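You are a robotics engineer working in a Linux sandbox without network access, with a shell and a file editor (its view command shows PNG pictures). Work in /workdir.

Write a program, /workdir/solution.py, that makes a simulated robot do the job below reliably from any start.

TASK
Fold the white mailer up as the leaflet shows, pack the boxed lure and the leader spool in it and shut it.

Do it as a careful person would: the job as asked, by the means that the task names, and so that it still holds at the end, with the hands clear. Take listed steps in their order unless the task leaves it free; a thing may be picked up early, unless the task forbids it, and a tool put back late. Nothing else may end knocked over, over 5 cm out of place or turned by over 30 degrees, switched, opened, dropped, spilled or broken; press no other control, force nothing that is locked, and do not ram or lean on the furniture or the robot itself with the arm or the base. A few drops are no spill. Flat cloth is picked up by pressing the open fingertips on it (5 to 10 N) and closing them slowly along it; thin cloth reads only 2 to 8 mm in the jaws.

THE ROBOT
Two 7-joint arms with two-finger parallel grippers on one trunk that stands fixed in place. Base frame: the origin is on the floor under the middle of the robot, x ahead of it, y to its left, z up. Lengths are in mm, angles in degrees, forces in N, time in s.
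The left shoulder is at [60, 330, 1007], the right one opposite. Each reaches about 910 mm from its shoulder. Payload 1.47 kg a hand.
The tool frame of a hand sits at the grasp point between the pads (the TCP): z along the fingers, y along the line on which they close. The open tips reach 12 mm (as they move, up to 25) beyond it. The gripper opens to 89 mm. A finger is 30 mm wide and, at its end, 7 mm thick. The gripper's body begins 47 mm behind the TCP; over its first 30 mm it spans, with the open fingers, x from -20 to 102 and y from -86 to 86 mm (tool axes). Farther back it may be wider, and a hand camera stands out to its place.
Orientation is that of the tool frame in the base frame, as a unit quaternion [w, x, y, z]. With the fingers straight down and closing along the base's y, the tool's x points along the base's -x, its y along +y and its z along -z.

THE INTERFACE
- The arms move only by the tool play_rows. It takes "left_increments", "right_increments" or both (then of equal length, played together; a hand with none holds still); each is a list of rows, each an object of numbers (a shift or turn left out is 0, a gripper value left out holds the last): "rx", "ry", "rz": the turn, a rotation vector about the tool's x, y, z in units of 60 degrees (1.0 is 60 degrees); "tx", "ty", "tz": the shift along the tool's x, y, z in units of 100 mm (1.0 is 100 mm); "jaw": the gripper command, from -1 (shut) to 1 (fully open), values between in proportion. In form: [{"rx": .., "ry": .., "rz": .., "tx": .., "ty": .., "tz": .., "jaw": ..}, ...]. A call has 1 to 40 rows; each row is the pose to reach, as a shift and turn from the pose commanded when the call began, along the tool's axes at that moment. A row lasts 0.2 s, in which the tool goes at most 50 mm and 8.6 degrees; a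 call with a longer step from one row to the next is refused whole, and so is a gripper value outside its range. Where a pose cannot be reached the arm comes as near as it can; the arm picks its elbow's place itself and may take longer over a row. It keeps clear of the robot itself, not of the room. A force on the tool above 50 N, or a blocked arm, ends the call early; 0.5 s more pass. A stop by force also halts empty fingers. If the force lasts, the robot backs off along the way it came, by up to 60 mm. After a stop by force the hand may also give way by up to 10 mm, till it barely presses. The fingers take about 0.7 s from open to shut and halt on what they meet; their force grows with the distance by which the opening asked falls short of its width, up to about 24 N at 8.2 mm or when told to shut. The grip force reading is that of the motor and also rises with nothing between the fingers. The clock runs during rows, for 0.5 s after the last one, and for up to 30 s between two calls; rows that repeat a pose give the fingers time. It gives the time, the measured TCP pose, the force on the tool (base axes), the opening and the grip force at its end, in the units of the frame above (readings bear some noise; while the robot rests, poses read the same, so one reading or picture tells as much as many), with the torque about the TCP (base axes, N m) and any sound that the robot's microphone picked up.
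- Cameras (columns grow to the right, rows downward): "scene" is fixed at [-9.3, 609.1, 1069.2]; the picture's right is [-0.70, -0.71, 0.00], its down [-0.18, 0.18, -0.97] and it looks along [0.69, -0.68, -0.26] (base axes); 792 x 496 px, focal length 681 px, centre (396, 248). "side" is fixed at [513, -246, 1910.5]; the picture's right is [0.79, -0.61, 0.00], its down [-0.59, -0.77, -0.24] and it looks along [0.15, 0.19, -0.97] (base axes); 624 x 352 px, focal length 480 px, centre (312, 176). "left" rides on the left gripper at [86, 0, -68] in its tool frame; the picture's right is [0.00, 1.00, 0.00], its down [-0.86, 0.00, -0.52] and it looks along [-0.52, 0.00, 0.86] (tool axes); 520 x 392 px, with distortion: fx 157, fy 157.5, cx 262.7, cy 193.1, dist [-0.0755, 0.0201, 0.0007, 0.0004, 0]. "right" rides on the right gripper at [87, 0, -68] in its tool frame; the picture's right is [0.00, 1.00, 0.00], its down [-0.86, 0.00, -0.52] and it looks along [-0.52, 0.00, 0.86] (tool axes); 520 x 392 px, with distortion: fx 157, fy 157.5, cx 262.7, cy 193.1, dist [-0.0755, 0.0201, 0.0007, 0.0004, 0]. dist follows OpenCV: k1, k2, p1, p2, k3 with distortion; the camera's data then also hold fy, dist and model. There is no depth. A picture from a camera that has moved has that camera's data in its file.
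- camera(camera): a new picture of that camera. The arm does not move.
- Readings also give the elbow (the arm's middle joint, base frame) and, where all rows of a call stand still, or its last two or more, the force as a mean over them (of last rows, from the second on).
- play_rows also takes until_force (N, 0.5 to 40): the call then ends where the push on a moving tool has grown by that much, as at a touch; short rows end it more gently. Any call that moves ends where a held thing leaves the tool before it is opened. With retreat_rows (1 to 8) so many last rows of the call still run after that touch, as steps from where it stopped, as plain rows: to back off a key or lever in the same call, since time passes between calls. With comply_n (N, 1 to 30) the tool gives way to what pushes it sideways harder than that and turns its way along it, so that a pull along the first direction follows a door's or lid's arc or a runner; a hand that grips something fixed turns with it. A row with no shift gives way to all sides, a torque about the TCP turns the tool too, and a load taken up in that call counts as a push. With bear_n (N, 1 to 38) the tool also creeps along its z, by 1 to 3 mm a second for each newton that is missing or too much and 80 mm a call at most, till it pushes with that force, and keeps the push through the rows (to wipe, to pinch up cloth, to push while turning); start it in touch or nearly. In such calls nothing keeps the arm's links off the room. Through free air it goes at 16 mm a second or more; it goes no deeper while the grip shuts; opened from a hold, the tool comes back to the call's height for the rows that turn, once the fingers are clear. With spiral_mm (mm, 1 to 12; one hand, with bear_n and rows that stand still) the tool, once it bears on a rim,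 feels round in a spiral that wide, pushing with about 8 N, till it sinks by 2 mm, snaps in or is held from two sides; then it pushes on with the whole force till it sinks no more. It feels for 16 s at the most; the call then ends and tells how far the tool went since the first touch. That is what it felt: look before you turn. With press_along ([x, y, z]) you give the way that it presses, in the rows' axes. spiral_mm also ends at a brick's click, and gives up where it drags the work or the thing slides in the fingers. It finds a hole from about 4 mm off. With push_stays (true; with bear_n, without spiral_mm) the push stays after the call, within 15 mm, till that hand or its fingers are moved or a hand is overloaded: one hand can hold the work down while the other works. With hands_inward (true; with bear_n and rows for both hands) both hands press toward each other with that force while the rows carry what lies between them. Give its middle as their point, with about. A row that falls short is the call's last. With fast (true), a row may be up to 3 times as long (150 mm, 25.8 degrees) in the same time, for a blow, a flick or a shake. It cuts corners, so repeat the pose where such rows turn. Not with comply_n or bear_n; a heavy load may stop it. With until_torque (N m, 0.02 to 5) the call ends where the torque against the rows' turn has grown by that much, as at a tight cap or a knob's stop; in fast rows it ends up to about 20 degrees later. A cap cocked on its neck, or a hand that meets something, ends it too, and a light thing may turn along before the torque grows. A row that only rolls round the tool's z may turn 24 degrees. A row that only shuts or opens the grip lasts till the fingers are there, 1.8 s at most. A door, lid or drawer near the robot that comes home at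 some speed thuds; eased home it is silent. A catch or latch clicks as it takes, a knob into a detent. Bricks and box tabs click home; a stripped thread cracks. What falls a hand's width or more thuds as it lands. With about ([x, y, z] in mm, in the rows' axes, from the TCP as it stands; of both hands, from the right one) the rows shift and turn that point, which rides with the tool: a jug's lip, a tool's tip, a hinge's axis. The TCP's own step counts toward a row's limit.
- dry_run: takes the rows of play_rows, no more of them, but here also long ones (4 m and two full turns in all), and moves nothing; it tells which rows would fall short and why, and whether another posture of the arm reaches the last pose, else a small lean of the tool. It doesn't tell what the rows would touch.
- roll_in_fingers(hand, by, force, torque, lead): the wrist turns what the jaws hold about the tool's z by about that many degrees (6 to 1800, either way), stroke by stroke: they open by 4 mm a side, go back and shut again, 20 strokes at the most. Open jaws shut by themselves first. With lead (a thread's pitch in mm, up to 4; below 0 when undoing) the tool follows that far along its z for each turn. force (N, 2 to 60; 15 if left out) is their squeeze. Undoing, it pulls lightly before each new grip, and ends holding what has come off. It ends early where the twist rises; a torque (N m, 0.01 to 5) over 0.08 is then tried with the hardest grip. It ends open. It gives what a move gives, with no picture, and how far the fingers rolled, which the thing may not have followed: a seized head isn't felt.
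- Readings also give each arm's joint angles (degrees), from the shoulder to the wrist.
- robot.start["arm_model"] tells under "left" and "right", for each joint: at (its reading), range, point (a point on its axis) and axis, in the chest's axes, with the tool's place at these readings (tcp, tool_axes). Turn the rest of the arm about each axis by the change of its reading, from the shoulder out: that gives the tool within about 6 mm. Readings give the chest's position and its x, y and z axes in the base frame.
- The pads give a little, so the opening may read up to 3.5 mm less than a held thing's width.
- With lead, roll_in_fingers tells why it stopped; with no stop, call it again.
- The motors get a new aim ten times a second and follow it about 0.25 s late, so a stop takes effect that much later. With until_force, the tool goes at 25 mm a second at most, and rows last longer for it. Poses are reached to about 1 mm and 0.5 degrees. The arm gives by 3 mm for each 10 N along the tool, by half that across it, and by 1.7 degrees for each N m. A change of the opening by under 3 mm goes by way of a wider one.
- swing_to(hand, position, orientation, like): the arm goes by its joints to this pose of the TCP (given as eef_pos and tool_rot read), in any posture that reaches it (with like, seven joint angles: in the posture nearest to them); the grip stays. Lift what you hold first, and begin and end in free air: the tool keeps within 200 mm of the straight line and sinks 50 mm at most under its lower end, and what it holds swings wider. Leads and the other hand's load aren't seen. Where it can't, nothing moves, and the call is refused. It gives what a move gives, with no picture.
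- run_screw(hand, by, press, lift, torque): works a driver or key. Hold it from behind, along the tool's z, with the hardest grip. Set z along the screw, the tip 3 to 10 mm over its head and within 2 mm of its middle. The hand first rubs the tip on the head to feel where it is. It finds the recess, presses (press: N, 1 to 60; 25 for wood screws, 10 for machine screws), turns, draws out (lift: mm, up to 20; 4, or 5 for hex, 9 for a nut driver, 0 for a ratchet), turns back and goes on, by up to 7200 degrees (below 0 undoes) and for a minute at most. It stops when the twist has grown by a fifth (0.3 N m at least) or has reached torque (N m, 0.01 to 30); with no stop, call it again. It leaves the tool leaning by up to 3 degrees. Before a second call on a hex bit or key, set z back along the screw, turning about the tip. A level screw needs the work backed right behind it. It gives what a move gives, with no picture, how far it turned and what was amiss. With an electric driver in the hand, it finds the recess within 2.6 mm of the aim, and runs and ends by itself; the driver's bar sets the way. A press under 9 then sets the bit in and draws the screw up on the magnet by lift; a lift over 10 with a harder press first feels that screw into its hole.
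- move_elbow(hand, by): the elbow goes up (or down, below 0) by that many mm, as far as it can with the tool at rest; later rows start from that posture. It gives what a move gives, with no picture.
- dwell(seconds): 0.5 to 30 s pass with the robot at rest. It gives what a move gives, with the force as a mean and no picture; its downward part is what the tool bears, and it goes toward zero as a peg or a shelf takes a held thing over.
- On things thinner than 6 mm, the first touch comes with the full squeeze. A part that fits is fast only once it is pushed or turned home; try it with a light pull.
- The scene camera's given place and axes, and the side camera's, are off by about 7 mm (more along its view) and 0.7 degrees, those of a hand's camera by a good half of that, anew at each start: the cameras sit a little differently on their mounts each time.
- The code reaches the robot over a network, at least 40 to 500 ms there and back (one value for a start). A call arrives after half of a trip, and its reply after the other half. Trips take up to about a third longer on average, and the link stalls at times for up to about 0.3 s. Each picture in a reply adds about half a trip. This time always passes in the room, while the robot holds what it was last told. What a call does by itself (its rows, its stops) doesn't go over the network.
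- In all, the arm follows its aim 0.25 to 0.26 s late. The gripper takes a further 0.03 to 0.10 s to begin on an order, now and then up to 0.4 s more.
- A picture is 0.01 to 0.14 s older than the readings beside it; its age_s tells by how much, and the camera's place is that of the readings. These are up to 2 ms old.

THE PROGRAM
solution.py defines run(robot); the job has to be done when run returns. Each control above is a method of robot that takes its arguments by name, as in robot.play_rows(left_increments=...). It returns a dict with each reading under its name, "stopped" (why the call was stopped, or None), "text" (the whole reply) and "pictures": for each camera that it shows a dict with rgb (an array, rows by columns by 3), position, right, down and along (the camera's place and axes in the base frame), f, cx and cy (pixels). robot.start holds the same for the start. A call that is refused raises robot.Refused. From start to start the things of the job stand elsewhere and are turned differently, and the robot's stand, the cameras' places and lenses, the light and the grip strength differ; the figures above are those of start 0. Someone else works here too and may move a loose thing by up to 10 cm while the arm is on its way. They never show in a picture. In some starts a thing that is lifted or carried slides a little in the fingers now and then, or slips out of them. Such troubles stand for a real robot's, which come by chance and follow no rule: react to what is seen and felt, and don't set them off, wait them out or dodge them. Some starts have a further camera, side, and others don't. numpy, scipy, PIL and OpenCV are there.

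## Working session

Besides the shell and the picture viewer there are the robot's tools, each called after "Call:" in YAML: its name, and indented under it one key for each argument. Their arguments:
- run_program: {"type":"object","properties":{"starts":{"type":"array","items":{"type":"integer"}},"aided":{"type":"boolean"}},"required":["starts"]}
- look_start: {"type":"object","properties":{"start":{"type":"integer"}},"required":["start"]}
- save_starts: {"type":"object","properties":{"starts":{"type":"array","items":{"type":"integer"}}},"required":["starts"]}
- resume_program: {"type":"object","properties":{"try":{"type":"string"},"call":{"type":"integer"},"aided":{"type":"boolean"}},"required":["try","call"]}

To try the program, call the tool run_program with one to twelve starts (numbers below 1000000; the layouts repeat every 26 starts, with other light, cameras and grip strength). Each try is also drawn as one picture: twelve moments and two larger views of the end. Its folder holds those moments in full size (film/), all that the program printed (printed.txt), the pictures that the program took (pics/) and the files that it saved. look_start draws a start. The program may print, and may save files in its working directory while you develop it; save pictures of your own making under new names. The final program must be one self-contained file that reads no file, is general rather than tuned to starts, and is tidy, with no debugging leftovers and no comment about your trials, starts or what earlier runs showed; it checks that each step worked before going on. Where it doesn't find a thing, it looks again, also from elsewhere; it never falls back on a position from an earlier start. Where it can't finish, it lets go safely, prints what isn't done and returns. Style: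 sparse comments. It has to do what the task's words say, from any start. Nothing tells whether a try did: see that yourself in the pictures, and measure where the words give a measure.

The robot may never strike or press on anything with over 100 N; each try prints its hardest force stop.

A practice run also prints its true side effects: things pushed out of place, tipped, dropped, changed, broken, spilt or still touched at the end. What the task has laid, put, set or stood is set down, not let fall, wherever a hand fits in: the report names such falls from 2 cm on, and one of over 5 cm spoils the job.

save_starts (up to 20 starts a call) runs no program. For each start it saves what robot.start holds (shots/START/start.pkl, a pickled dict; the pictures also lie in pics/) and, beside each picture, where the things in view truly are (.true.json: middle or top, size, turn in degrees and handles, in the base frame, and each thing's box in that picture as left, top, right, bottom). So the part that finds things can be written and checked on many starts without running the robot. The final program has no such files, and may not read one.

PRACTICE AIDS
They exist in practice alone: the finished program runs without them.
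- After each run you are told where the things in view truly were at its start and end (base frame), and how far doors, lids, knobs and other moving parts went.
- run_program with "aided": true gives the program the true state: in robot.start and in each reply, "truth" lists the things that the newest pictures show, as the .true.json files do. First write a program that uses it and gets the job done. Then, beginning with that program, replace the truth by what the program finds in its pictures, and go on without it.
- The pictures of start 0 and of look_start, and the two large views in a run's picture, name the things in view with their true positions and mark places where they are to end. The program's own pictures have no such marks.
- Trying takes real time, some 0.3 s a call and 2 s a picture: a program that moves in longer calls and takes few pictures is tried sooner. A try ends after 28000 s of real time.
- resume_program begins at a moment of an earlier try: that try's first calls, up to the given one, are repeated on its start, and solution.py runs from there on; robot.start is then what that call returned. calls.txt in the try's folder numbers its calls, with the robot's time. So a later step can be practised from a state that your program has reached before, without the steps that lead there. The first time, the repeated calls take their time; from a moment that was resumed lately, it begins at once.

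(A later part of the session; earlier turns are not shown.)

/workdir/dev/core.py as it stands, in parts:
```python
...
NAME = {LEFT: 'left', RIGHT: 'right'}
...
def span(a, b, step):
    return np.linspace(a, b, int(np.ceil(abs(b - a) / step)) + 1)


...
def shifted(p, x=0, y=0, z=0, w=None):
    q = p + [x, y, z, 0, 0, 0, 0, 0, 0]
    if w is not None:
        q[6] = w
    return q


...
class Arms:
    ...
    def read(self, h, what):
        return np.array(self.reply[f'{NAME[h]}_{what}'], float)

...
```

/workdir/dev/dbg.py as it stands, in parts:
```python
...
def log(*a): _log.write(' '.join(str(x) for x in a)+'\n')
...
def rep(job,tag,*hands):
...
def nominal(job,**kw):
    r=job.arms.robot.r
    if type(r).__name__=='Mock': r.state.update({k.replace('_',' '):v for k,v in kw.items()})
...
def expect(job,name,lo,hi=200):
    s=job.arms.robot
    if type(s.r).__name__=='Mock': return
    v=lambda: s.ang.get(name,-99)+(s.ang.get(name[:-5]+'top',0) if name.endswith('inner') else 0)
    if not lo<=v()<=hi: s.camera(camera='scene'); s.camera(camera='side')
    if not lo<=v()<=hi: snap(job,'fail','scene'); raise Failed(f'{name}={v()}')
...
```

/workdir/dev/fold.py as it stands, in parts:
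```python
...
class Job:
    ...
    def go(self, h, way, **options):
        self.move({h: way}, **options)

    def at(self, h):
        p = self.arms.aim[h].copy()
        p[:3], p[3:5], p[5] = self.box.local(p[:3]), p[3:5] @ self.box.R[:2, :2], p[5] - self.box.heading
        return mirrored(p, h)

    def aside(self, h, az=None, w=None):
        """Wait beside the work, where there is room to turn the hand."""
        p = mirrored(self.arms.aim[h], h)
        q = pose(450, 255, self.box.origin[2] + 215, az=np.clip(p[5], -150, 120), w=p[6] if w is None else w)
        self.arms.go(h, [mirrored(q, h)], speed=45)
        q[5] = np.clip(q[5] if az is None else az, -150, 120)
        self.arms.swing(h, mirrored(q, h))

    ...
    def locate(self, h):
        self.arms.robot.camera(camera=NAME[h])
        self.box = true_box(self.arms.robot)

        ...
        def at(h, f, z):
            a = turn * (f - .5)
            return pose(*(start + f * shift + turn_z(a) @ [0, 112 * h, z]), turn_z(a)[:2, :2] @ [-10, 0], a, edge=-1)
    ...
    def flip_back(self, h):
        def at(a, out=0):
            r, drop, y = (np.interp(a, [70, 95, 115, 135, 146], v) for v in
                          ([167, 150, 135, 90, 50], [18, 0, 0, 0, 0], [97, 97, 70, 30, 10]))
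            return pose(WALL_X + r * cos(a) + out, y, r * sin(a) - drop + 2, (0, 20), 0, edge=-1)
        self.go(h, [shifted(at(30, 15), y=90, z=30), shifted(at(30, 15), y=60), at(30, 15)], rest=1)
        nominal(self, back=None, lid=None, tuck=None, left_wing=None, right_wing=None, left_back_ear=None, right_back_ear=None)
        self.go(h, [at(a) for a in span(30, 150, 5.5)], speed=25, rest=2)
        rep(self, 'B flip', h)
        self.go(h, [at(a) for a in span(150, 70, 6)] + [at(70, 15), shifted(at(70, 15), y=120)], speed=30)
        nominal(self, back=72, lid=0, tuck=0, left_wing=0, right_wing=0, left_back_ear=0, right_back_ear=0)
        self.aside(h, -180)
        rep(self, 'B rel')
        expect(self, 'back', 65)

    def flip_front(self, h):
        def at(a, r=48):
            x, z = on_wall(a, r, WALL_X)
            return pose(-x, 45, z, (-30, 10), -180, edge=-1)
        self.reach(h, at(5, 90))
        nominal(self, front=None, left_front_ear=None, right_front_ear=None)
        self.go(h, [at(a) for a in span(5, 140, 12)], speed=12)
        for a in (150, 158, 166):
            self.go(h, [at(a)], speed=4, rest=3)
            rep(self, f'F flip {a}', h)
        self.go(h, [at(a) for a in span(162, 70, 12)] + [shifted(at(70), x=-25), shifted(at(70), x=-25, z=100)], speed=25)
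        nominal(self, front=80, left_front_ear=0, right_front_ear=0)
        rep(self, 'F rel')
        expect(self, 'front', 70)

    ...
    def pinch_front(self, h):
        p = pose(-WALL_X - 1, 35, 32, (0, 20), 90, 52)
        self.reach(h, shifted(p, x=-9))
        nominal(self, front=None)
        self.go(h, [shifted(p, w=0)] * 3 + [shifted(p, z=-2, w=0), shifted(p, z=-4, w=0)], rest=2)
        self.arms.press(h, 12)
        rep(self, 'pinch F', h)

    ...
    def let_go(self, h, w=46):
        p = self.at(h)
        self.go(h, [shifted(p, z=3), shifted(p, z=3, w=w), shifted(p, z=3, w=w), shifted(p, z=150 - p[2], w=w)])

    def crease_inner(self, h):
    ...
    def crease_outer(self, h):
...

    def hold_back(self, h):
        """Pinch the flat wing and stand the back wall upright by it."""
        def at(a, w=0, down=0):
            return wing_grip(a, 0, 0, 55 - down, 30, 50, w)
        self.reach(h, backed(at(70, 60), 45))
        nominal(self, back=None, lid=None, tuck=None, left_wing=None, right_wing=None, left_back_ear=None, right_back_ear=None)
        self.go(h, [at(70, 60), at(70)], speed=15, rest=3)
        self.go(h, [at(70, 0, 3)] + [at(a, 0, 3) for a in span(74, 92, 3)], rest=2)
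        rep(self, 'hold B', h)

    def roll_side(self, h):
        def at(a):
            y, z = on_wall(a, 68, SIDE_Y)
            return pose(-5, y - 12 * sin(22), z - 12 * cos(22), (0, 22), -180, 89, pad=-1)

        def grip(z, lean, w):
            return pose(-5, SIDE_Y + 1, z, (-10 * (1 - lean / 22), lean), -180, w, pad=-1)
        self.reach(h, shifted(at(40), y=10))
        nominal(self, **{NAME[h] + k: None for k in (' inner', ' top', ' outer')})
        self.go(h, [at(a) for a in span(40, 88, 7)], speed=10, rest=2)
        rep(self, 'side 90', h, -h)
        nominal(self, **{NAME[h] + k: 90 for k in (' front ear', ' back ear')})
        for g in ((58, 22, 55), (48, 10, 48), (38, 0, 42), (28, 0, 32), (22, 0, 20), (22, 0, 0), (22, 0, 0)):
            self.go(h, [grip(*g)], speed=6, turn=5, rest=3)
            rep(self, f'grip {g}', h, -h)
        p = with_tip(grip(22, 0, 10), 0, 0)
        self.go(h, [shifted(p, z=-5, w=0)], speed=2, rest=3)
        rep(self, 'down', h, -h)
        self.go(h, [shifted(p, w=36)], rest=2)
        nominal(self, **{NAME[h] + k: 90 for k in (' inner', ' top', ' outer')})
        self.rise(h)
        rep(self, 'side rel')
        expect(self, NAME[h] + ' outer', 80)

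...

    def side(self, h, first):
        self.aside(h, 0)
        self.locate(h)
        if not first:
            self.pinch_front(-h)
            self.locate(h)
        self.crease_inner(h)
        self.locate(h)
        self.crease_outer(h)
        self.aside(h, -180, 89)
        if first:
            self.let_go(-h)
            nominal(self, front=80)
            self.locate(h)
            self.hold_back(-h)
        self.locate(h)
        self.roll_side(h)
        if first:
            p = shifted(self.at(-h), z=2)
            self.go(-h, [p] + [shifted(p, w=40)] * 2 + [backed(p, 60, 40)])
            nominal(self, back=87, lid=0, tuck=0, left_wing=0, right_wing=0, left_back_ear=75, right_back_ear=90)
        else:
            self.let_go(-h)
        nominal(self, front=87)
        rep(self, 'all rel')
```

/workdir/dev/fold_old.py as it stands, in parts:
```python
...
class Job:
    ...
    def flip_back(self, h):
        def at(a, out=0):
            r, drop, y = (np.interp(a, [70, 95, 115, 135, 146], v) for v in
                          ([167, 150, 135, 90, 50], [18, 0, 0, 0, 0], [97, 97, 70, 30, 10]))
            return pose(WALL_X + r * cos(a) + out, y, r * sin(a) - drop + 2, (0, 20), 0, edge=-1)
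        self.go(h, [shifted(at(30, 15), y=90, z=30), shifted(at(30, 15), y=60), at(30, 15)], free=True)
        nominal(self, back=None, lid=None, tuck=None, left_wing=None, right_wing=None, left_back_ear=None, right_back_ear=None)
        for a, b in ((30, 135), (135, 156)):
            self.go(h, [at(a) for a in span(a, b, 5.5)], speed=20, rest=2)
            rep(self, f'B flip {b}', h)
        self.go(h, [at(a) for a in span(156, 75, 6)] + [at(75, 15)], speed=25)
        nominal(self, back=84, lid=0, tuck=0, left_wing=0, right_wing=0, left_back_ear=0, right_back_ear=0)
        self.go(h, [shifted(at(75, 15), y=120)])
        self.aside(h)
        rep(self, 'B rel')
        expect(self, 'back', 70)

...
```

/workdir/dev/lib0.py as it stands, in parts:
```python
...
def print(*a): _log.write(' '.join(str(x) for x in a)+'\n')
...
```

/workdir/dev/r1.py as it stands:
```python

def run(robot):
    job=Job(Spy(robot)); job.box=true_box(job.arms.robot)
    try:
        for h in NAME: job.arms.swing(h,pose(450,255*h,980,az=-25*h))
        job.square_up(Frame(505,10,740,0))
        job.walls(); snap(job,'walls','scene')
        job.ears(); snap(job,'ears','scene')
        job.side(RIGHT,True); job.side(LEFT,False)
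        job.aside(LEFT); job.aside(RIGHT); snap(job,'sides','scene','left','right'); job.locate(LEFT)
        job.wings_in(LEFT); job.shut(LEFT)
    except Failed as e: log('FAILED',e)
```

```bash
cd /workdir; ./lg 50 | cut -c1-400; cd runs/036*; python3 -c "
import cv2,numpy as np
a=[cv2.imread(f'snap_a_{c}.jpg') for c in ('right','left','scene','side')]
a[0]=cv2.resize(a[0],None,fx=1.5,fy=1.5,interpolation=cv2.INTER_CUBIC)
a[1]=cv2.resize(a[1],None,fx=1.5,fy=1.5,interpolation=cv2.INTER_CUBIC)
cv2.imwrite('/tmp/v.png',np.hstack(a[:2]))"
```

```text
== runs/036_start23
[1] resume: rt=96 ri=65 ro=89 lw=-3 rfe=89 rbe=89 F=86 B=86 lbe=73 L=5 M[597, 5, 741, 2, 0]
time: 312.6
left_eef_pos: [655.2, 136.4, 876.5]
left_tool_rot: [-0.288, -0.634, 0.648, -0.308]
left_contact_force: [0.0, -2.8, 1.2]
left_mean force: [-1.06, -3.56, 0.32]
left_ft_torque: [0.04, 0.15, 0.0]
left_gripper_width: 2.9
left_gripper_force: 24.9
left_joint angles: [0.8, 34.8, 3.3, 94.1, 57.0, 62.0, -121.2]
left_elbow: [271.1, 319.6, 1218.6]
right_eef_pos: [594.2, -80.7, 796.6]
right_tool_rot: [0.091, -0.016, 0.996, 0.009]
right_contact_force: [1.0, 4.2, 3.6]
right_mean force: [0.54, 4.72, 4.29]
right_ft_torque: [0.34, 0.03, -0.03]
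right_gripper_width: 20.0
right_gripper_force: 24.2
right_joint angles: [10.3, 30.9, 16.5, 109.1, -21.5, 32.8, -140.7]
right_elbow: [249.1, -283.6, 1232.9]
right joints allow a turn about the tool's z of: [360.0, -60.0]
chest position: [-0.2, -0.0, 1007.0]
chest axes: [[1.0, 0.0, 0.0001], [0.0, 1.0, 0.0], [-0.0001, 0.0, 1.0]]
white mailer {'centre': [597.0, 5.0, 741.0], 'size': [186.0, 118.0, 3.0], 'yaw': -88.0, 'tilt': 0, 'foot_top_z': [740.0, 743.0]}
boxed lure {'centre': [781.0, 262.0, 749.0], 'size': [110.0, 45.0, 18.0], 'yaw': 99.0, 'tilt': 0, 'foot_top_z': [740.0, 758.0]}
white mailer inside {'top': [601.0, 5.0, 743.0], 'size': [142.0, 91.0], 'yaw': -88.0}
leader spool {'centre': [652.0, -338.0, 748.0], 'size': [54.0, 54.0, 17.0], 'yaw': 86.0, 'tilt': 0, 'foot_top_z': [740.0, 757.0]}
white mailer right wall top {'centre': [601.0, -85.0, 802.0], 'moves': 'turns', 'axis': [-1.0, -0.04, 0.0], 'pivot': [601.0, -89.0, 802.0], 'now': 96.4, 'shut_open': [90.0, 0.0]}
white mailer right inner wall {'centre': [600.0, -72.0, 774.0], 'handles': [[600.0, -65.0, 753.0]], 'moves': 'turns', 'axis': [-1.0, -0.04, 0.0], 'pivot': [601.0, -82.0, 802.0], 'now': 65.0, 'shut_ope
white mailer right outer wall {'centre': [601.0, -89.0, 772.0], 'moves': 'turns', 'axis': [-1.0, -0.04, 0.0], 'pivot': [601.0, -88.0, 742.0], 'now': 89.0, 'shut_open': [90.0, 0.0]}
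white mailer left lid wing {'centre': [656.0, 112.0, 861.0], 'handles': [[655.0, 134.0, 873.0]], 'moves': 'turns', 'axis': [-0.03, 0.0, 1.0], 'pivot': [655.0, 90.0, 858.0], 'now': -2.6, 'shut_open': [
white mailer right front ear {'centre': [566.0, -86.0, 772.0], 'handles': [[587.0, -86.0, 770.0]], 'moves': 'turns', 'axis': [-0.07, 0.0, 1.0], 'pivot': [540.0, -87.0, 773.0], 'now': 89.4, 'shut_open'
white mailer right back ear {'centre': [635.0, -84.0, 772.0], 'handles': [[614.0, -85.0, 770.0]], 'moves': 'turns', 'axis': [-0.07, 0.0, -1.0], 'pivot': [662.0, -82.0, 773.0], 'now': 89.4, 'shut_open'
white mailer right lid wing {'centre': [663.0, -97.0, 861.0], 'handles': [[663.0, -118.0, 873.0]], 'moves': 'turns', 'axis': [0.03, 0.0, -1.0], 'pivot': [662.0, -74.0, 858.0], 'now': 0.0, 'shut_open':
white mailer front wall {'centre': [536.0, 3.0, 772.0], 'moves': 'turns', 'axis': [-0.04, 1.0, 0.0], 'pivot': [538.0, 3.0, 741.0], 'now': 86.1, 'shut_open': [90.0, 0.0]}
white mailer back wall {'centre': [658.0, 8.0, 772.0], 'moves': 'turns', 'axis': [0.04, -1.0, 0.0], 'pivot': [656.0, 8.0, 742.0], 'now': 86.2, 'shut_open': [90.0, 0.0]}
white mailer left back ear {'centre': [629.0, 104.0, 772.0], 'handles': [[609.0, 110.0, 770.0]], 'moves': 'turns', 'axis': [0.07, 0.0, 1.0], 'pivot': [655.0, 97.0, 773.0], 'now': 72.9, 'shut_open': [9
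white mailer lid {'centre': [659.0, 8.0, 860.0], 'moves': 'turns', 'axis': [0.04, -1.0, 0.0], 'pivot': [660.0, 8.0, 802.0], 'now': 5.4, 'shut_open': [90.0, 0.0]}
white mailer tuck flap {'centre': [656.0, 8.0, 944.0], 'handles': [[656.0, 7.0, 963.0]], 'moves': 'turns', 'axis': [0.04, -1.0, 0.0], 'pivot': [657.0, 8.0, 917.0], 'now': -0.0, 'shut_open': [90.0, 0.0
white mailer left front ear {'centre': [558.0, 100.0, 772.0], 'handles': [[578.0, 105.0, 770.0]], 'moves': 'turns', 'axis': [0.07, 0.0, -1.0], 'pivot': [533.0, 93.0, 773.0], 'now': 76.5, 'shut_open': 
```

View /tmp/v.png

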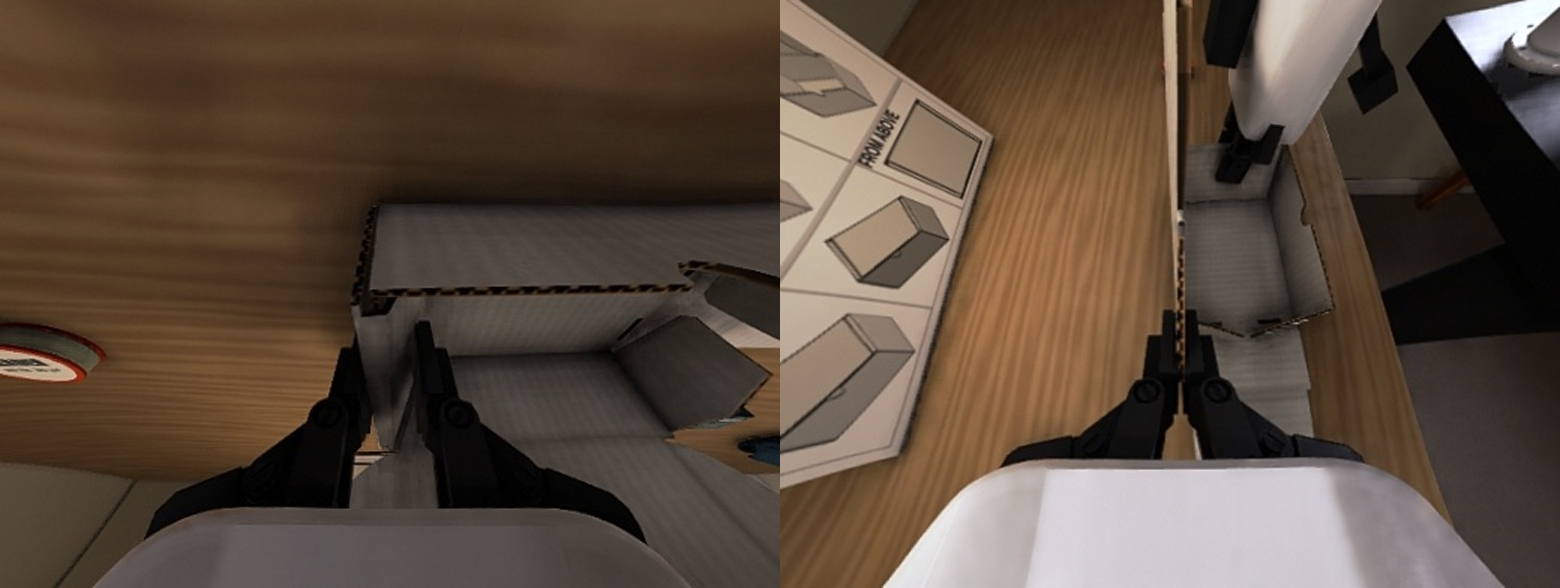

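```bash
cd /workdir; tail -16 runs/035*/elbow.txt | cut -c1-220; grep -n "size\|handles" runs/036*/log.txt | cut -c1-300 | sed -n 5,6p
```

```text
27 e[  42  337 1305] t[450 254 975] j[ 14 -13  -3 130   0  63 -68] | e[  39 -335 1302] t[ 450 -255  967] j[  12  -13   -1  131    0   62 -138]
28 e[ 344  347 1084] t[714 174 891] j[ -3  64   2  41  47  94 -88] | e[  39 -335 1302] t[ 450 -255  967] j[  12  -13   -1  131    0   62 -138]
29 e[ 342  331 1102] t[705 142 866] j[ -1  61   2  51  47  87 -91] | e[  39 -335 1302] t[ 450 -255  967] j[  12  -13   -1  131    0   62 -138]
30 e[ 267  329 1216] t[657 142 875] j[  -1   35    5   94   56   61 -121] | e[  39 -335 1302] t[ 449 -255  967] j[  12  -13   -1  131    0   62 -138]
32 e[ 267  329 1216] t[657 142 875] j[  -1   35    5   94   56   61 -121] | e[ 263 -333 1224] t[ 597 -105  800] j[  -7   34   27  107   11   37 -175]
33 e[ 267  329 1216] t[657 142 875] j[  -1   35    5   94   56   61 -121] | e[ 267 -327 1217] t[596 -47 826] j[  -7   35   33  102    2   39 -163]
34 e[ 267  329 1216] t[657 143 875] j[  -1   35    5   94   56   61 -121] | e[ 263 -334 1225] t[597 -68 828] j[  -9   34   34  104    3   39 -165]
35 e[ 267  329 1216] t[656 142 875] j[  -1   34    5   94   56   61 -121] | e[ 253 -301 1231] t[594 -65 816] j[   1   31   25  106   -9   36 -152]
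36 e[ 267  329 1216] t[656 142 875] j[  -1   35    5   94   56   61 -121] | e[ 247 -273 1231] t[592 -64 801] j[  12   31   16  106  -21   35 -139]
37 e[ 267  329 1216] t[656 142 875] j[  -1   35    5   94   56   61 -121] | e[ 250 -276 1229] t[592 -69 793] j[  12   32   15  107  -22   33 -139]
38 e[ 271  329 1217] t[656 140 876] j[   0   34    5   94   56   61 -121] | e[ 253 -277 1231] t[593 -73 790] j[  11   32   15  107  -22   33 -139]
39 e[ 269  330 1217] t[656 138 876] j[   0   35    5   94   56   61 -121] | e[ 250 -280 1229] t[595 -79 791] j[  10   31   16  108  -21   32 -140]
40 e[ 269  330 1217] t[656 138 876] j[   0   35    5   94   56   61 -121] | e[ 250 -280 1229] t[595 -79 791] j[  10   31   16  108  -21   32 -141]
41 e[ 271  329 1215] t[655 136 876] j[   0   34    5   94   56   61 -121] | e[ 253 -278 1229] t[595 -80 789] j[  10   32   16  108  -21   32 -140]
42 e[ 272  330 1215] t[655 139 875] j[  -1   35    5   94   56   61 -122] | e[ 251 -277 1231] t[593 -79 786] j[  11   32   15  108  -22   32 -139]
43 e[ 272  330 1215] t[655 139 875] j[  -1   35    5   94   57   61 -122] | e[ 202 -292 1265] t[592 -80 913] j[   7   20   21  104  -15   48 -145]
29:white mailer right inner wall {'centre': [600.0, -72.0, 774.0], 'handles': [[600.0, -65.0, 753.0]], 'moves': 'turns', 'axis': [-1.0, -0.04, 0.0], 'pivot': [601.0, -82.0, 802.0], 'now': 65.0, 'shut_open': [90.0, 0.0]}
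31:white mailer left lid wing {'centre': [656.0, 112.0, 861.0], 'handles': [[655.0, 134.0, 873.0]], 'moves': 'turns', 'axis': [-0.03, 0.0, 1.0], 'pivot': [655.0, 90.0, 858.0], 'now': -2.6, 'shut_open': [90.0, 0.0]}
```

```bash
cd /workdir/dev; cp fold.py fold_v3.py; python3 - <<'E'
s=open('fold.py').read()
s=s.replace("""        self.go(h, [at(a) for a in span(30, 150, 5.5)], speed=25, rest=2)
        rep(self, 'B flip', h)
        self.go(h, [at(a) for a in span(150, 70, 6)] +""","""        self.go(h, [at(a) for a in span(30, 150, 5.5)], speed=25, rest=2)
        rep(self, 'B flip', h)
        for a in (158, 166, 171)[:2 + VAR % 2]:
            self.go(h, [at(a)], speed=4, rest=3)
            rep(self, f'B flip {a}', h)
        self.go(h, [at(a) for a in span(162, 70, 6)] +""")
s=s.replace("nominal(self, back=72, lid=0,","nominal(self, back=84, lid=0,")
s=s.replace("for a in (150, 158, 166):","for a in (150,):").replace("span(162, 70, 12)] + [shifted(at(70), x=-25)","span(146, 70, 12)] + [shifted(at(70), x=-25)")
s=s.replace("expect(self, 'front', 70)","expect(self, 'front', 65)")
a=s.index("        for g in ((58, 22, 55)"); b=s.index("        nominal(self, **{NAME[h] + k: 90 for k in (' inner', ' top', ' outer')})")
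s=s[:a]+"""        for g in ((58, 22, 55), (48, 10, 48), (38, 0, 42), (26, 0, 34), (13, 0, 28)):
            self.go(h, [grip(*g)], speed=6, turn=5, rest=3)
            rep(self, f'grip {g}', h, -h)
        p = grip(13, 0, 28)
        for k in range(1, 7):
            self.go(h, [shifted(p, y=4 * k, z=min(k, 4) * (1 + VAR // 2 % 2))], speed=3, rest=3)
            rep(self, f'push {k}', h, -h)
        self.go(h, [shifted(p, y=10, z=8)], rest=2)
        rep(self, 'back', h, -h)
"""+s[b:]
a=s.index("    def side(self, h, first):")
s=s[:a]+'''    def side(self, h, first):
        self.aside(h, 0)
        self.locate(h)
        if not first:
            self.pinch_front(-h)
            self.locate(h)
        self.crease_inner(h)
        self.locate(h)
        self.crease_outer(h)
        self.aside(h, -180, 89)
        self.locate(h)
        self.roll_side(h)
        self.let_go(-h)
        nominal(self, front=87)
        rep(self, 'all rel')
'''
a=s.index("    def hold_back"); b=s.index("    def roll_side")
s=s[:a]+s[b:]
open('fold.py','w').write(s)
r=open('r1.py').read()
r=r.replace("    try:","    global VAR; VAR=variant(job)\n    try:")
open('r1.py','w').write(r)
open('dbg.py','a').write('''VAR=0
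def variant(job):
    s=job.arms.robot
    if type(s.r).__name__=='Mock': return 0
    c=s.T['white mailer']['centre']; v=VARS.get((int(c[0]),int(c[1])),0); log('variant',v); return v
''')
E
python3 - <<'E'
import json,glob
o={}
for i in range(26):
    f=glob.glob(f'/workdir/shots/{i}/**/*scene*.true.json',recursive=True)[0]
    t=json.load(open(f)); t=t.get('things',t) if isinstance(t,dict) else t
    d={x['name']:x for x in t}
    m=d['white mailer']; print(i,m['centre'][:2],m['yaw']+90,d.get('boxed lure',{}).get('centre'),d.get('boxed lure',{}).get('yaw'),d.get('leader spool',{}).get('centre'))
E
```

```text
0 [568.0, 0.0] 25.0 [649.0, 284.0, 749.0] 15.0 [753.0, -236.0, 748.0]
1 [579.0, -59.0] 27.0 [621.0, 326.0, 749.0] -151.0 [573.0, -346.0, 748.0]
2 [683.0, -10.0] 214.0 [642.0, 282.0, 749.0] 58.0 [839.0, -250.0, 748.0]
3 [685.0, 36.0] 177.0 [873.0, 407.0, 749.0] -95.0 [725.0, -274.0, 748.0]
4 [571.0, 122.0] -6.0 [792.0, 488.0, 749.0] -178.0 [681.0, -189.0, 748.0]
5 [631.0, 31.0] 129.0 [768.0, 257.0, 749.0] -170.0 [730.0, -207.0, 748.0]
6 [580.0, 48.0] -17.0 [741.0, 325.0, 749.0] -150.0 [647.0, -311.0, 748.0]
7 [570.0, 0.0] 21.0 [686.0, 269.0, 749.0] 107.0 [769.0, -155.0, 748.0]
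8 [631.0, -164.0] 142.0 [567.0, 186.0, 749.0] -83.0 [848.0, -370.0, 748.0]
9 [535.0, -35.0] 8.0 [816.0, 393.0, 749.0] 71.0 [712.0, -311.0, 748.0]
10 [557.0, 112.0] -18.0 [791.0, 503.0, 749.0] 161.0 [790.0, -108.0, 748.0]
11 [568.0, -96.0] 11.0 [791.0, 186.0, 749.0] 18.0 [750.0, -429.0, 748.0]
12 [570.0, 113.0] 4.0 [769.0, 363.0, 749.0] 66.0 [783.0, -180.0, 748.0]
13 [567.0, 23.0] -3.0 [791.0, 298.0, 749.0] -120.0 [745.0, -188.0, 748.0]
14 [561.0, -161.0] 13.0 [814.0, 281.0, 749.0] -65.0 [720.0, -341.0, 748.0]
15 [608.0, 117.0] 15.0 [673.0, 495.0, 749.0] -123.0 [739.0, -189.0, 748.0]
16 [580.0, -58.0] -24.0 [816.0, 292.0, 749.0] -82.0 [720.0, -406.0, 748.0]
17 [583.0, -17.0] -3.0 [781.0, 210.0, 749.0] -99.0 [683.0, -345.0, 748.0]
18 [569.0, -6.0] 9.0 [698.0, 280.0, 749.0] -63.0 [745.0, -362.0, 748.0]
19 [569.0, 102.0] -22.0 [834.0, 271.0, 749.0] -78.0 [747.0, -217.0, 748.0]
20 [611.0, -12.0] 151.0 [760.0, 393.0, 749.0] -82.0 [702.0, -333.0, 748.0]
21 [614.0, 71.0] 242.0 [586.0, 310.0, 749.0] -177.0 [736.0, -168.0, 748.0]
22 [579.0, 60.0] -5.0 [778.0, 313.0, 749.0] -4.0 [721.0, -222.0, 748.0]
23 [572.0, 48.0] -4.0 [781.0, 262.0, 749.0] 99.0 [652.0, -338.0, 748.0]
24 [595.0, 76.0] -20.0 [843.0, 331.0, 749.0] -83.0 [661.0, -277.0, 748.0]
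25 [579.0, 94.0] 11.0 [688.0, 445.0, 749.0] -16.0 [667.0, -256.0, 748.0]
```

```bash
cd /workdir/dev; echo "VARS={(572,48):0,(567,23):3,(583,-17):1,(569,-6):2}" >> dbg.py; ./mk fold.py shut.py r1.py; timeout 200 python3 mock.py "(505,10,740,0)" 2>&1 | tail -30
```

```text
grip (48, 10, 48): r.j7=-2 r.tip-rbe=3
grip (38, 0, 42): r.tip-rbe=2
grip (26, 0, 34): r.tip-rbe=2
grip (13, 0, 28): r.tip-rbe=2
push 5: r.tip-rbe=2
push 6: r.tip-rbe=-1
side 90: l.j7=-15 HANDS=21
grip (58, 22, 55): l.j7=-9 HANDS=27
grip (48, 10, 48): l.j7=-4 l.tip-lbe=3
grip (38, 0, 42): l.tip-lbe=2
grip (26, 0, 34): l.tip-lbe=2
grip (13, 0, 28): l.tip-lbe=2
push 5: l.tip-lbe=2
push 6: l.tip-lbe=-1
T broken: r.stretch=36 r.tip-T=-1
wing pushed: r.tip-rw=2
steady: r.back-T=-1 r.tip-ro=0 r.tip-ri=-1 r.tip-rfe=-0 r.tip-rbe=1
wings rel: r.back-T=-1 r.tip-rfe=-0 r.tip-rbe=1 r.tip-ro=0 r.tip-ri=-1
before shut: r.back-T=-1 r.tip-rfe=-0 r.tip-rbe=1 r.tip-ro=0 r.tip-ri=-1 l.sing=11
tuck 50: r.back-T=-1 r.tip-rfe=-0 r.tip-rbe=1 r.tip-ro=0 r.tip-ri=-1
tuck 80: r.tip-rfe=-0 r.tip-rbe=1 r.tip-ro=0 r.tip-ri=-1
tuck 112: r.tip-rfe=-0 r.tip-rbe=1 r.tip-ro=0 r.tip-ri=-1
across: r.tip-rfe=-0 r.tip-rbe=1 r.tip-ro=0 r.tip-ri=-1
lid 62: r.tip-rfe=-0 r.tip-rbe=1 r.tip-ro=0 r.tip-ri=-1
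lid 69: r.tip-rfe=-0 r.tip-rbe=1 r.tip-ro=0 r.tip-ri=-1
tuck rel: r.tip-rfe=-0 r.tip-rbe=1 r.tip-ro=0 r.tip-ri=-1
lid 93: r.tip-rfe=-0 r.tip-rbe=1 r.tip-ro=0 r.tip-ri=-1 HANDS=29
lid pressed: r.tip-rfe=-0 r.tip-rbe=1 r.tip-ro=0 r.tip-ri=-1 HANDS=29
lid rel: r.tip-ro=2 r.tip-ri=3 HANDS=29
rows 1914
```

Call:
run_program:
  starts: [23,13]
  aided: true

```text
start 23: the program ran to its end; ended at 125 s after 51 calls; force stops 1, the hardest at 67 N; side effects: mailer front is still touched; mailer flap is still touched; picture: runs/037_start23/film.png
truly, at the start (base frame, mm): white mailer middle [572.0, 48.0, 741.0], turned -94.0 degrees; boxed lure middle [781.0, 262.0, 749.0], turned 99.0 degrees; white mailer inside top [576.0, 47.0, 743.0], turned -94.0 degrees; leader spool middle [652.0, -338.0, 748.0], turned 86.0 degrees; white mailer right inner wall middle [557.0, -143.0, 741.0], turned to 0.0 degrees (shut 90.0, open 0.0); white mailer right wall top middle [559.0, -110.0, 741.0], turned to 0.0 degrees (shut 90.0, open 0.0); white mailer right outer wall middle [562.0, -76.0, 741.0], turned to -0.0 degrees (shut 90.0, open 0.0); white mailer right back ear middle [651.0, -75.0, 741.0], turned to 0.0 degrees (shut 90.0, open 0.0); white mailer right front ear middle [475.0, -61.0, 741.0], turned to -0.0 degrees (shut 90.0, open 0.0); white mailer right lid wing middle [741.0, -70.0, 741.0], turned to 0.0 degrees (shut 90.0, open 0.0); white mailer back wall middle [661.0, 41.0, 741.0], turned to -0.0 degrees (shut 90.0, open 0.0); white mailer front wall middle [483.0, 55.0, 741.0], turned to 0.0 degrees (shut 90.0, open 0.0); white mailer lid middle [749.0, 34.0, 741.0], turned to -0.0 degrees (shut 90.0, open 0.0)
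truly, at the end (base frame, mm): white mailer middle [600.0, 2.0, 742.0], turned -90.0 degrees; boxed lure middle [781.0, 262.0, 749.0], turned 99.0 degrees; white mailer inside top [604.0, 2.0, 743.0], turned -90.0 degrees; leader spool middle [652.0, -338.0, 748.0], turned 86.0 degrees; white mailer front wall middle [511.0, 2.0, 742.0], turned to 0.0 degrees (shut 90.0, open 0.0); white mailer right front ear middle [512.0, -114.0, 742.0], turned to 0.0 degrees (shut 90.0, open 0.0); white mailer tuck flap middle [566.0, 2.0, 843.0], turned to 2.4 degrees (shut 90.0, open 0.0); white mailer left front ear middle [512.0, 118.0, 742.0], turned to 0.1 degrees (shut 90.0, open 0.0); white mailer right outer wall middle [600.0, -122.0, 742.0], turned to 0.1 degrees (shut 90.0, open 0.0); white mailer lid middle [644.0, 2.0, 811.0], turned to 106.2 degrees (shut 90.0, open 0.0); white mailer right wall top middle [600.0, -156.0, 742.0], turned to -0.3 degrees (shut 90.0, open 0.0); white mailer right lid wing middle [643.0, -103.0, 812.0], turned to 0.0 degrees (shut 90.0, open 0.0); white mailer back wall middle [678.0, 2.0, 765.0], turned to 50.9 degrees (shut 90.0, open 0.0); white mailer right inner wall middle [600.0, -189.0, 742.0], turned to 0.3 degrees (shut 90.0, open 0.0); white mailer right back ear middle [679.0, -114.0, 762.0], turned to -6.0 degrees (shut 90.0, open 0.0); white mailer left outer wall middle [600.0, 126.0, 742.0], turned to 0.0 degrees (shut 90.0, open 0.0)
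truly, parts that move: white mailer right inner wall turns from 90 (shut) to 0 (open) degrees: 0 at the start, 0 to 0.8 on the way, 0.3 at the end; white mailer right wall top turns from 90 (shut) to 0 (open) degrees: 0 at the start, -0.7 to 0.2 on the way, -0.3 at the end; white mailer right outer wall turns from 90 (shut) to 0 (open) degrees: -0 at the start, -0 to 0.3 on the way, 0.1 at the end; white mailer right back ear turns from 90 (shut) to 0 (open) degrees: 0 at the start, -26.7 to 0 on the way, -6 at the end; white mailer right front ear turns from 90 (shut) to 0 (open) degrees: -0 at the start, -0 to -0 on the way, 0 at the end; white mailer right lid wing turns from 90 (shut) to 0 (open) degrees: 0 at the start, 0 to 0 on the way, 0 at the end; white mailer back wall turns from 90 (shut) to 0 (open) degrees: -0 at the start, -0 to 148.4 on the way, 50.9 at the end; white mailer front wall turns from 90 (shut) to 0 (open) degrees: 0 at the start, 0 to 47.5 on the way, 0 at the end

start 13: the program ran to its end; ended at 132 s after 57 calls; force stops 1, the hardest at 65 N; side effects: mailer front is still touched; mailer flap is still touched; picture: runs/037_start13/film.png
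truly, at the start (base frame, mm): white mailer middle [567.0, 23.0, 741.0], turned -93.0 degrees; boxed lure middle [791.0, 298.0, 749.0], turned -120.0 degrees; white mailer inside top [571.0, 23.0, 743.0], turned -93.0 degrees; leader spool middle [745.0, -188.0, 748.0], turned -41.0 degrees
truly, at the end (base frame, mm): white mailer middle [605.0, 6.0, 742.0], turned -89.0 degrees; boxed lure middle [791.0, 298.0, 749.0], turned -120.0 degrees; white mailer inside top [609.0, 6.0, 743.0], turned -89.0 degrees; leader spool middle [745.0, -188.0, 748.0], turned -41.0 degrees; white mailer front wall middle [516.0, 5.0, 742.0], turned to 0.2 degrees (shut 90.0, open 0.0); white mailer right front ear middle [519.0, -111.0, 742.0], turned to 0.1 degrees (shut 90.0, open 0.0); white mailer tuck flap middle [566.0, 6.0, 844.0], turned to 2.4 degrees (shut 90.0, open 0.0); white mailer left front ear middle [515.0, 121.0, 742.0], turned to 0.1 degrees (shut 90.0, open 0.0); white mailer right outer wall middle [607.0, -118.0, 742.0], turned to 0.1 degrees (shut 90.0, open 0.0); white mailer lid middle [645.0, 7.0, 814.0], turned to 102.3 degrees (shut 90.0, open 0.0); white mailer right wall top middle [608.0, -151.0, 742.0], turned to -0.3 degrees (shut 90.0, open 0.0); white mailer right lid wing middle [646.0, -97.0, 814.0], turned to 0.0 degrees (shut 90.0, open 0.0); white mailer back wall middle [681.0, 8.0, 767.0], turned to 55.8 degrees (shut 90.0, open 0.0); white mailer right inner wall middle [608.0, -185.0, 742.0], turned to 0.3 degrees (shut 90.0, open 0.0); white mailer right back ear middle [685.0, -108.0, 764.0], turned to -7.9 degrees (shut 90.0, open 0.0); white mailer left outer wall middle [603.0, 130.0, 742.0], turned to 0.0 degrees (shut 90.0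, open 0.0)
truly, parts that move: white mailer left front ear turns from 90 (shut) to 0 (open) degrees: -0 at the start, -0 to 0.1 on the way, 0.1 at the end; white mailer left inner wall turns from 90 (shut) to 0 (open) degrees: 0 at the start, 0 to 0 on the way, -0 at the end; white mailer left wall top turns from 90 (shut) to 0 (open) degrees: 0 at the start, 0 to 0.1 on the way, 0 at the end; white mailer left outer wall turns from 90 (shut) to 0 (open) degrees: -0 at the start, -0 to 0.1 on the way, 0 at the end; white mailer front wall turns from 90 (shut) to 0 (open) degrees: 0 at the start, 0 to 46.8 on the way, 0.2 at the end; white mailer left back ear turns from 90 (shut) to 0 (open) degrees: 0 at the start, -33.9 to 0 on the way, -14.7 at the end; white mailer back wall turns from 90 (shut) to 0 (open) degrees: -0 at the start, -0 to 150.6 on the way, 55.8 at the end; white mailer left lid wing turns from 90 (shut) to 0 (open) degrees: 0 at the start, 0 to 10.9 on the way, 1.4 at the end
```

```bash
cd /workdir; ./lg 16
```

```text
== runs/037_start13
[20] hold: rF[-2.6 -1.  20.5] w58
[22] F up: lF[-1.9  0.1 -3. ] w0 F=47
[23] F rel: F=21
[27] B push: lF[ 8.   2.4 -0.2] w72
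[28] B twist: lF[ 5.1  1.2 -0.2] w71 B=2 L=2
[29] B up: lF[1.6 1.4 0.1] w71 B=58 lw=11 L=18
[30] B rel: B=23 lw=1 L=6
[37] hold: rF[-3.8 -0.5 25.1] w74
[39] B flip: lF[ 3.1  2.4 11.7] w0 lbe=-7 B=140 rbe=-7
[40] B flip 158: lF[ 3.9  2.5 17.2] w0 lbe=-16 B=144 rbe=-16
[41] B flip 166: lF[ 3.2  4.3 22.6] w0 lbe=-25 B=148 rbe=-25
[42] B flip 171: lF[ 2.8  5.1 26.1] w0 lbe=-34 B=151 rbe=-34
[45] B rel: lbe=-15 B=86 rbe=-15 M[502, 9, 742, 0, 0]
[55] hold: rF[-4.  -1.2 19.6] w52 F=0 B=54 rbe=-8 L=104 T=2 M[602, 7, 742, 2, 0]
  [57] STOP stopped in row 4 (left hand): the force on the tool passed its limit at 65 N (the readings are from after the 
FAILED stopped in row 4 (left hand): the force on the tool passed its limit at 65 N (the readings are from after the stop); the commanded pose is now the measured one
== runs/037_start23
[7] squared:
[15] hold: rF[-2.8 -2.2 21.3] w58
[17] F up: lF[-2.5  0.4 -2.9] w0 F=48
[18] F rel: F=21
[22] B push: lF[ 8.7  1.7 -0.3] w72
[23] B twist: lF[6.5 1.9 0.1] w71 B=2 L=2
[24] B up: lF[1.8 1.1 0.2] w70 B=56 L=22 lw=10
[25] B rel: B=22 L=8 lw=1
[32] hold: rF[-3.9  0.3 23.1] w72
[34] B flip: lF[ 3.4  2.5 13.1] w0 rbe=-8 B=141 lbe=-8
[35] B flip 158: lF[ 4.1  3.  17.3] w0 rbe=-18 B=145 lbe=-18
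[36] B flip 166: lF[ 2.6  3.3 22.9] w0 rbe=-27 B=148 lbe=-27
[39] B rel: rbe=-11 B=83 lbe=-11
[49] hold: rF[-3.8 -1.5 19.5] w52 rbe=-6 B=50 F=0 L=107 T=2 M[598, 2, 742, 0, 0]
  [51] STOP stopped in row 4 (left hand): the force on the tool passed its limit at 67 N (the readings are from after the 
FAILED stopped in row 4 (left hand): the force on the tool passed its limit at 67 N (the readings are from after the stop); the commanded pose is now the measured one
```

```bash
cd /workdir; tail -14 runs/037*23/elbow.txt | cut -c1-200; tail -14 runs/037*23/calls.txt; ls runs/037*23/film runs/037*23/pics
```

```text
36 e[ 262  325 1227] t[535  20 791] j[ -7  34  38 115  -4  27  26] | e[ 204 -295 1267] t[ 500 -170  764] j[ 11  19   3 131  39  28  71]
37 e[ 250  393 1226] t[653 225 905] j[-28  33  39  92  -1  58   6] | e[ 204 -295 1267] t[ 500 -170  764] j[ 11  19   3 131  39  28  71]
38 e[  30  266 1293] t[450 254 979] j[-35 -19  42 129  14  66  -2] | e[ 204 -295 1267] t[ 500 -170  764] j[ 11  19   3 131  39  28  71]
39 e[  38  336 1306] t[450 254 979] j[  14  -14   -3  129    0   64 -138] | e[ 204 -295 1267] t[ 500 -170  764] j[ 11  19   3 131  39  28  71]
40 e[  38  336 1306] t[451 254 979] j[  14  -14   -3  129    0   64 -138] | e[ 113 -315 1300] t[ 495 -170  906] j[ 12   0   0 129  26  48  86]
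42 e[  38  336 1306] t[451 255 979] j[  14  -14   -3  129    0   64 -138] | e[  39 -330 1300] t[ 449 -254  977] j[  9 -14   1 130   0  63 101]
43 e[  38  336 1306] t[450 255 979] j[  14  -14   -3  129    0   64 -138] | e[  37 -339 1305] t[ 450 -255  977] j[  16  -14   -4  130   -1   64 -138]
44 e[  38  336 1306] t[450 255 979] j[  14  -14   -3  129    0   64 -138] | e[ 217 -242 1241] t[520 -41 777] j[  27   27    5  116  -10   32 -138]
45 e[  38  336 1306] t[450 255 979] j[  14  -14   -3  129    0   64 -138] | e[ 222 -238 1238] t[520 -40 766] j[  27   28    5  115  -10   31 -138]
46 e[  38  336 1306] t[450 255 979] j[  14  -14   -3  129    0   64 -138] | e[ 222 -238 1238] t[520 -40 766] j[  27   28    5  115  -10   31 -138]
47 e[  38  336 1306] t[450 255 979] j[  14  -14   -3  129    0   64 -138] | e[ 222 -238 1238] t[520 -40 766] j[  27   28    5  115  -10   31 -138]
48 e[  38  336 1306] t[450 255 979] j[  14  -14   -3  129    0   64 -138] | e[ 222 -238 1238] t[520 -40 766] j[  27   28    5  115  -10   31 -138]
50 e[ 201  303 1264] t[424  50 765] j[  -2   20   35  138 -113   18  -41] | e[ 222 -238 1238] t[520 -40 766] j[  27   28    5  115  -10   31 -138]
51 e[ 202  304 1268] t[429  51 767] j[  -1   20   34  137 -107   15  -49] | e[ 222 -238 1238] t[522 -40 767] j[  27   28    5  115  -10   31 -138]
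38 100.0 s play_rows
39 103.4 s swing_to
40 105.2 s play_rows
41 105.2 s camera
42 106.5 s play_rows
43 111.9 s swing_to
44 114.7 s play_rows
45 116.5 s play_rows
46 117.7 s play_rows
47 118.9 s play_rows
48 120.0 s play_rows
49 120.1 s camera
50 123.3 s play_rows
51 124.6 s play_rows
runs/037_start23/film:
00_0s.png
01_15s.png
02_22s.png
03_36s.png
04_52s.png
05_58s.png
06_71s.png
07_76s.png
08_89s.png
09_103s.png
10_112s.png
11_125s.png

runs/037_start23/pics:
000_left.json
000_left.png
000_right.json
000_right.png
000_scene.json
000_scene.png
000_side.json
000_side.png
009_left.json
009_left.png
019_right.json
019_right.png
043_left.json
043_left.png
056_left.json
056_left.png
066_left.json
066_left.png
```

View /workdir/runs/037_start23/film.png

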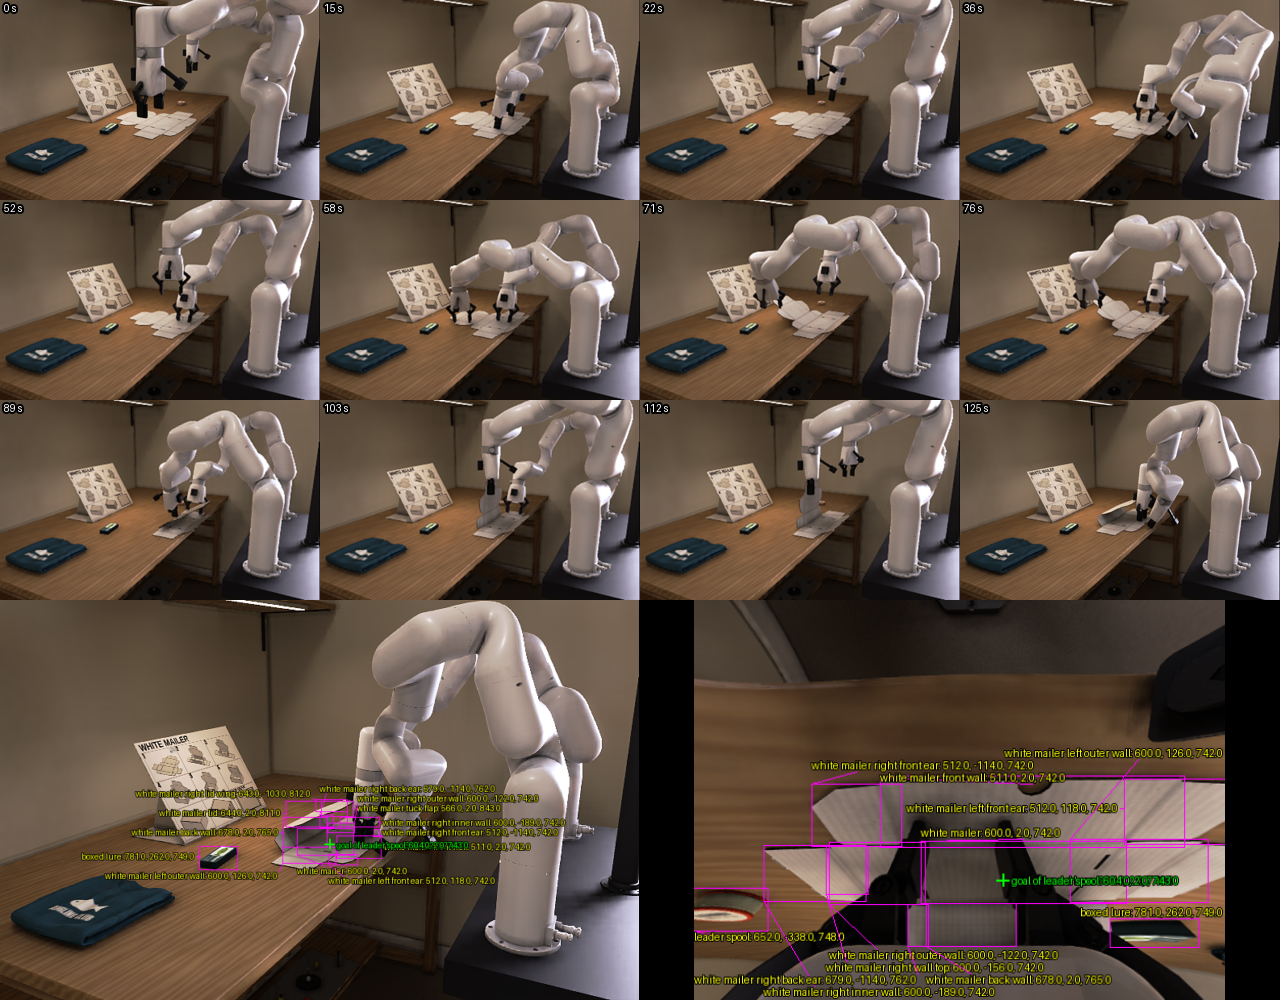

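```bash
cd /workdir; python3 -c "
import cv2,numpy as np
a=cv2.imread('runs/037_start23/film/00_0s.png'); b=cv2.imread('runs/037_start23/film/10_112s.png'); c=cv2.imread('runs/037_start23/film/06_71s.png');print(a.shape)
h,w=a.shape[:2]
f=lambda a:cv2.resize(a[:int(h*.8),int(w*.3):int(w*.7)],None,fx=2,fy=2,interpolation=cv2.INTER_CUBIC)
cv2.imwrite('/tmp/v.png',np.hstack([f(a),f(b),f(c)]))"; grep -n "body\|cam" dev/mock.py | head -20
```

```text
(400, 640, 3)
16:    B+=[('body',(-20,28),(-51,51),(-150,-47)),('cam',(75,105),(-21,21),(-98,-62)),('cam',(28,75),(-8,8),(-125,-95)),('back',(-55,-20),(-30,30),(-118,-82)),('wrist',(-37,37),(-37,37),(-260,-150))]
54:            for n in('link','body','cam','back','wrist'):
88:    def camera(s,camera): return dict(pictures={camera:None},text='',truth=s.start['truth'])
```

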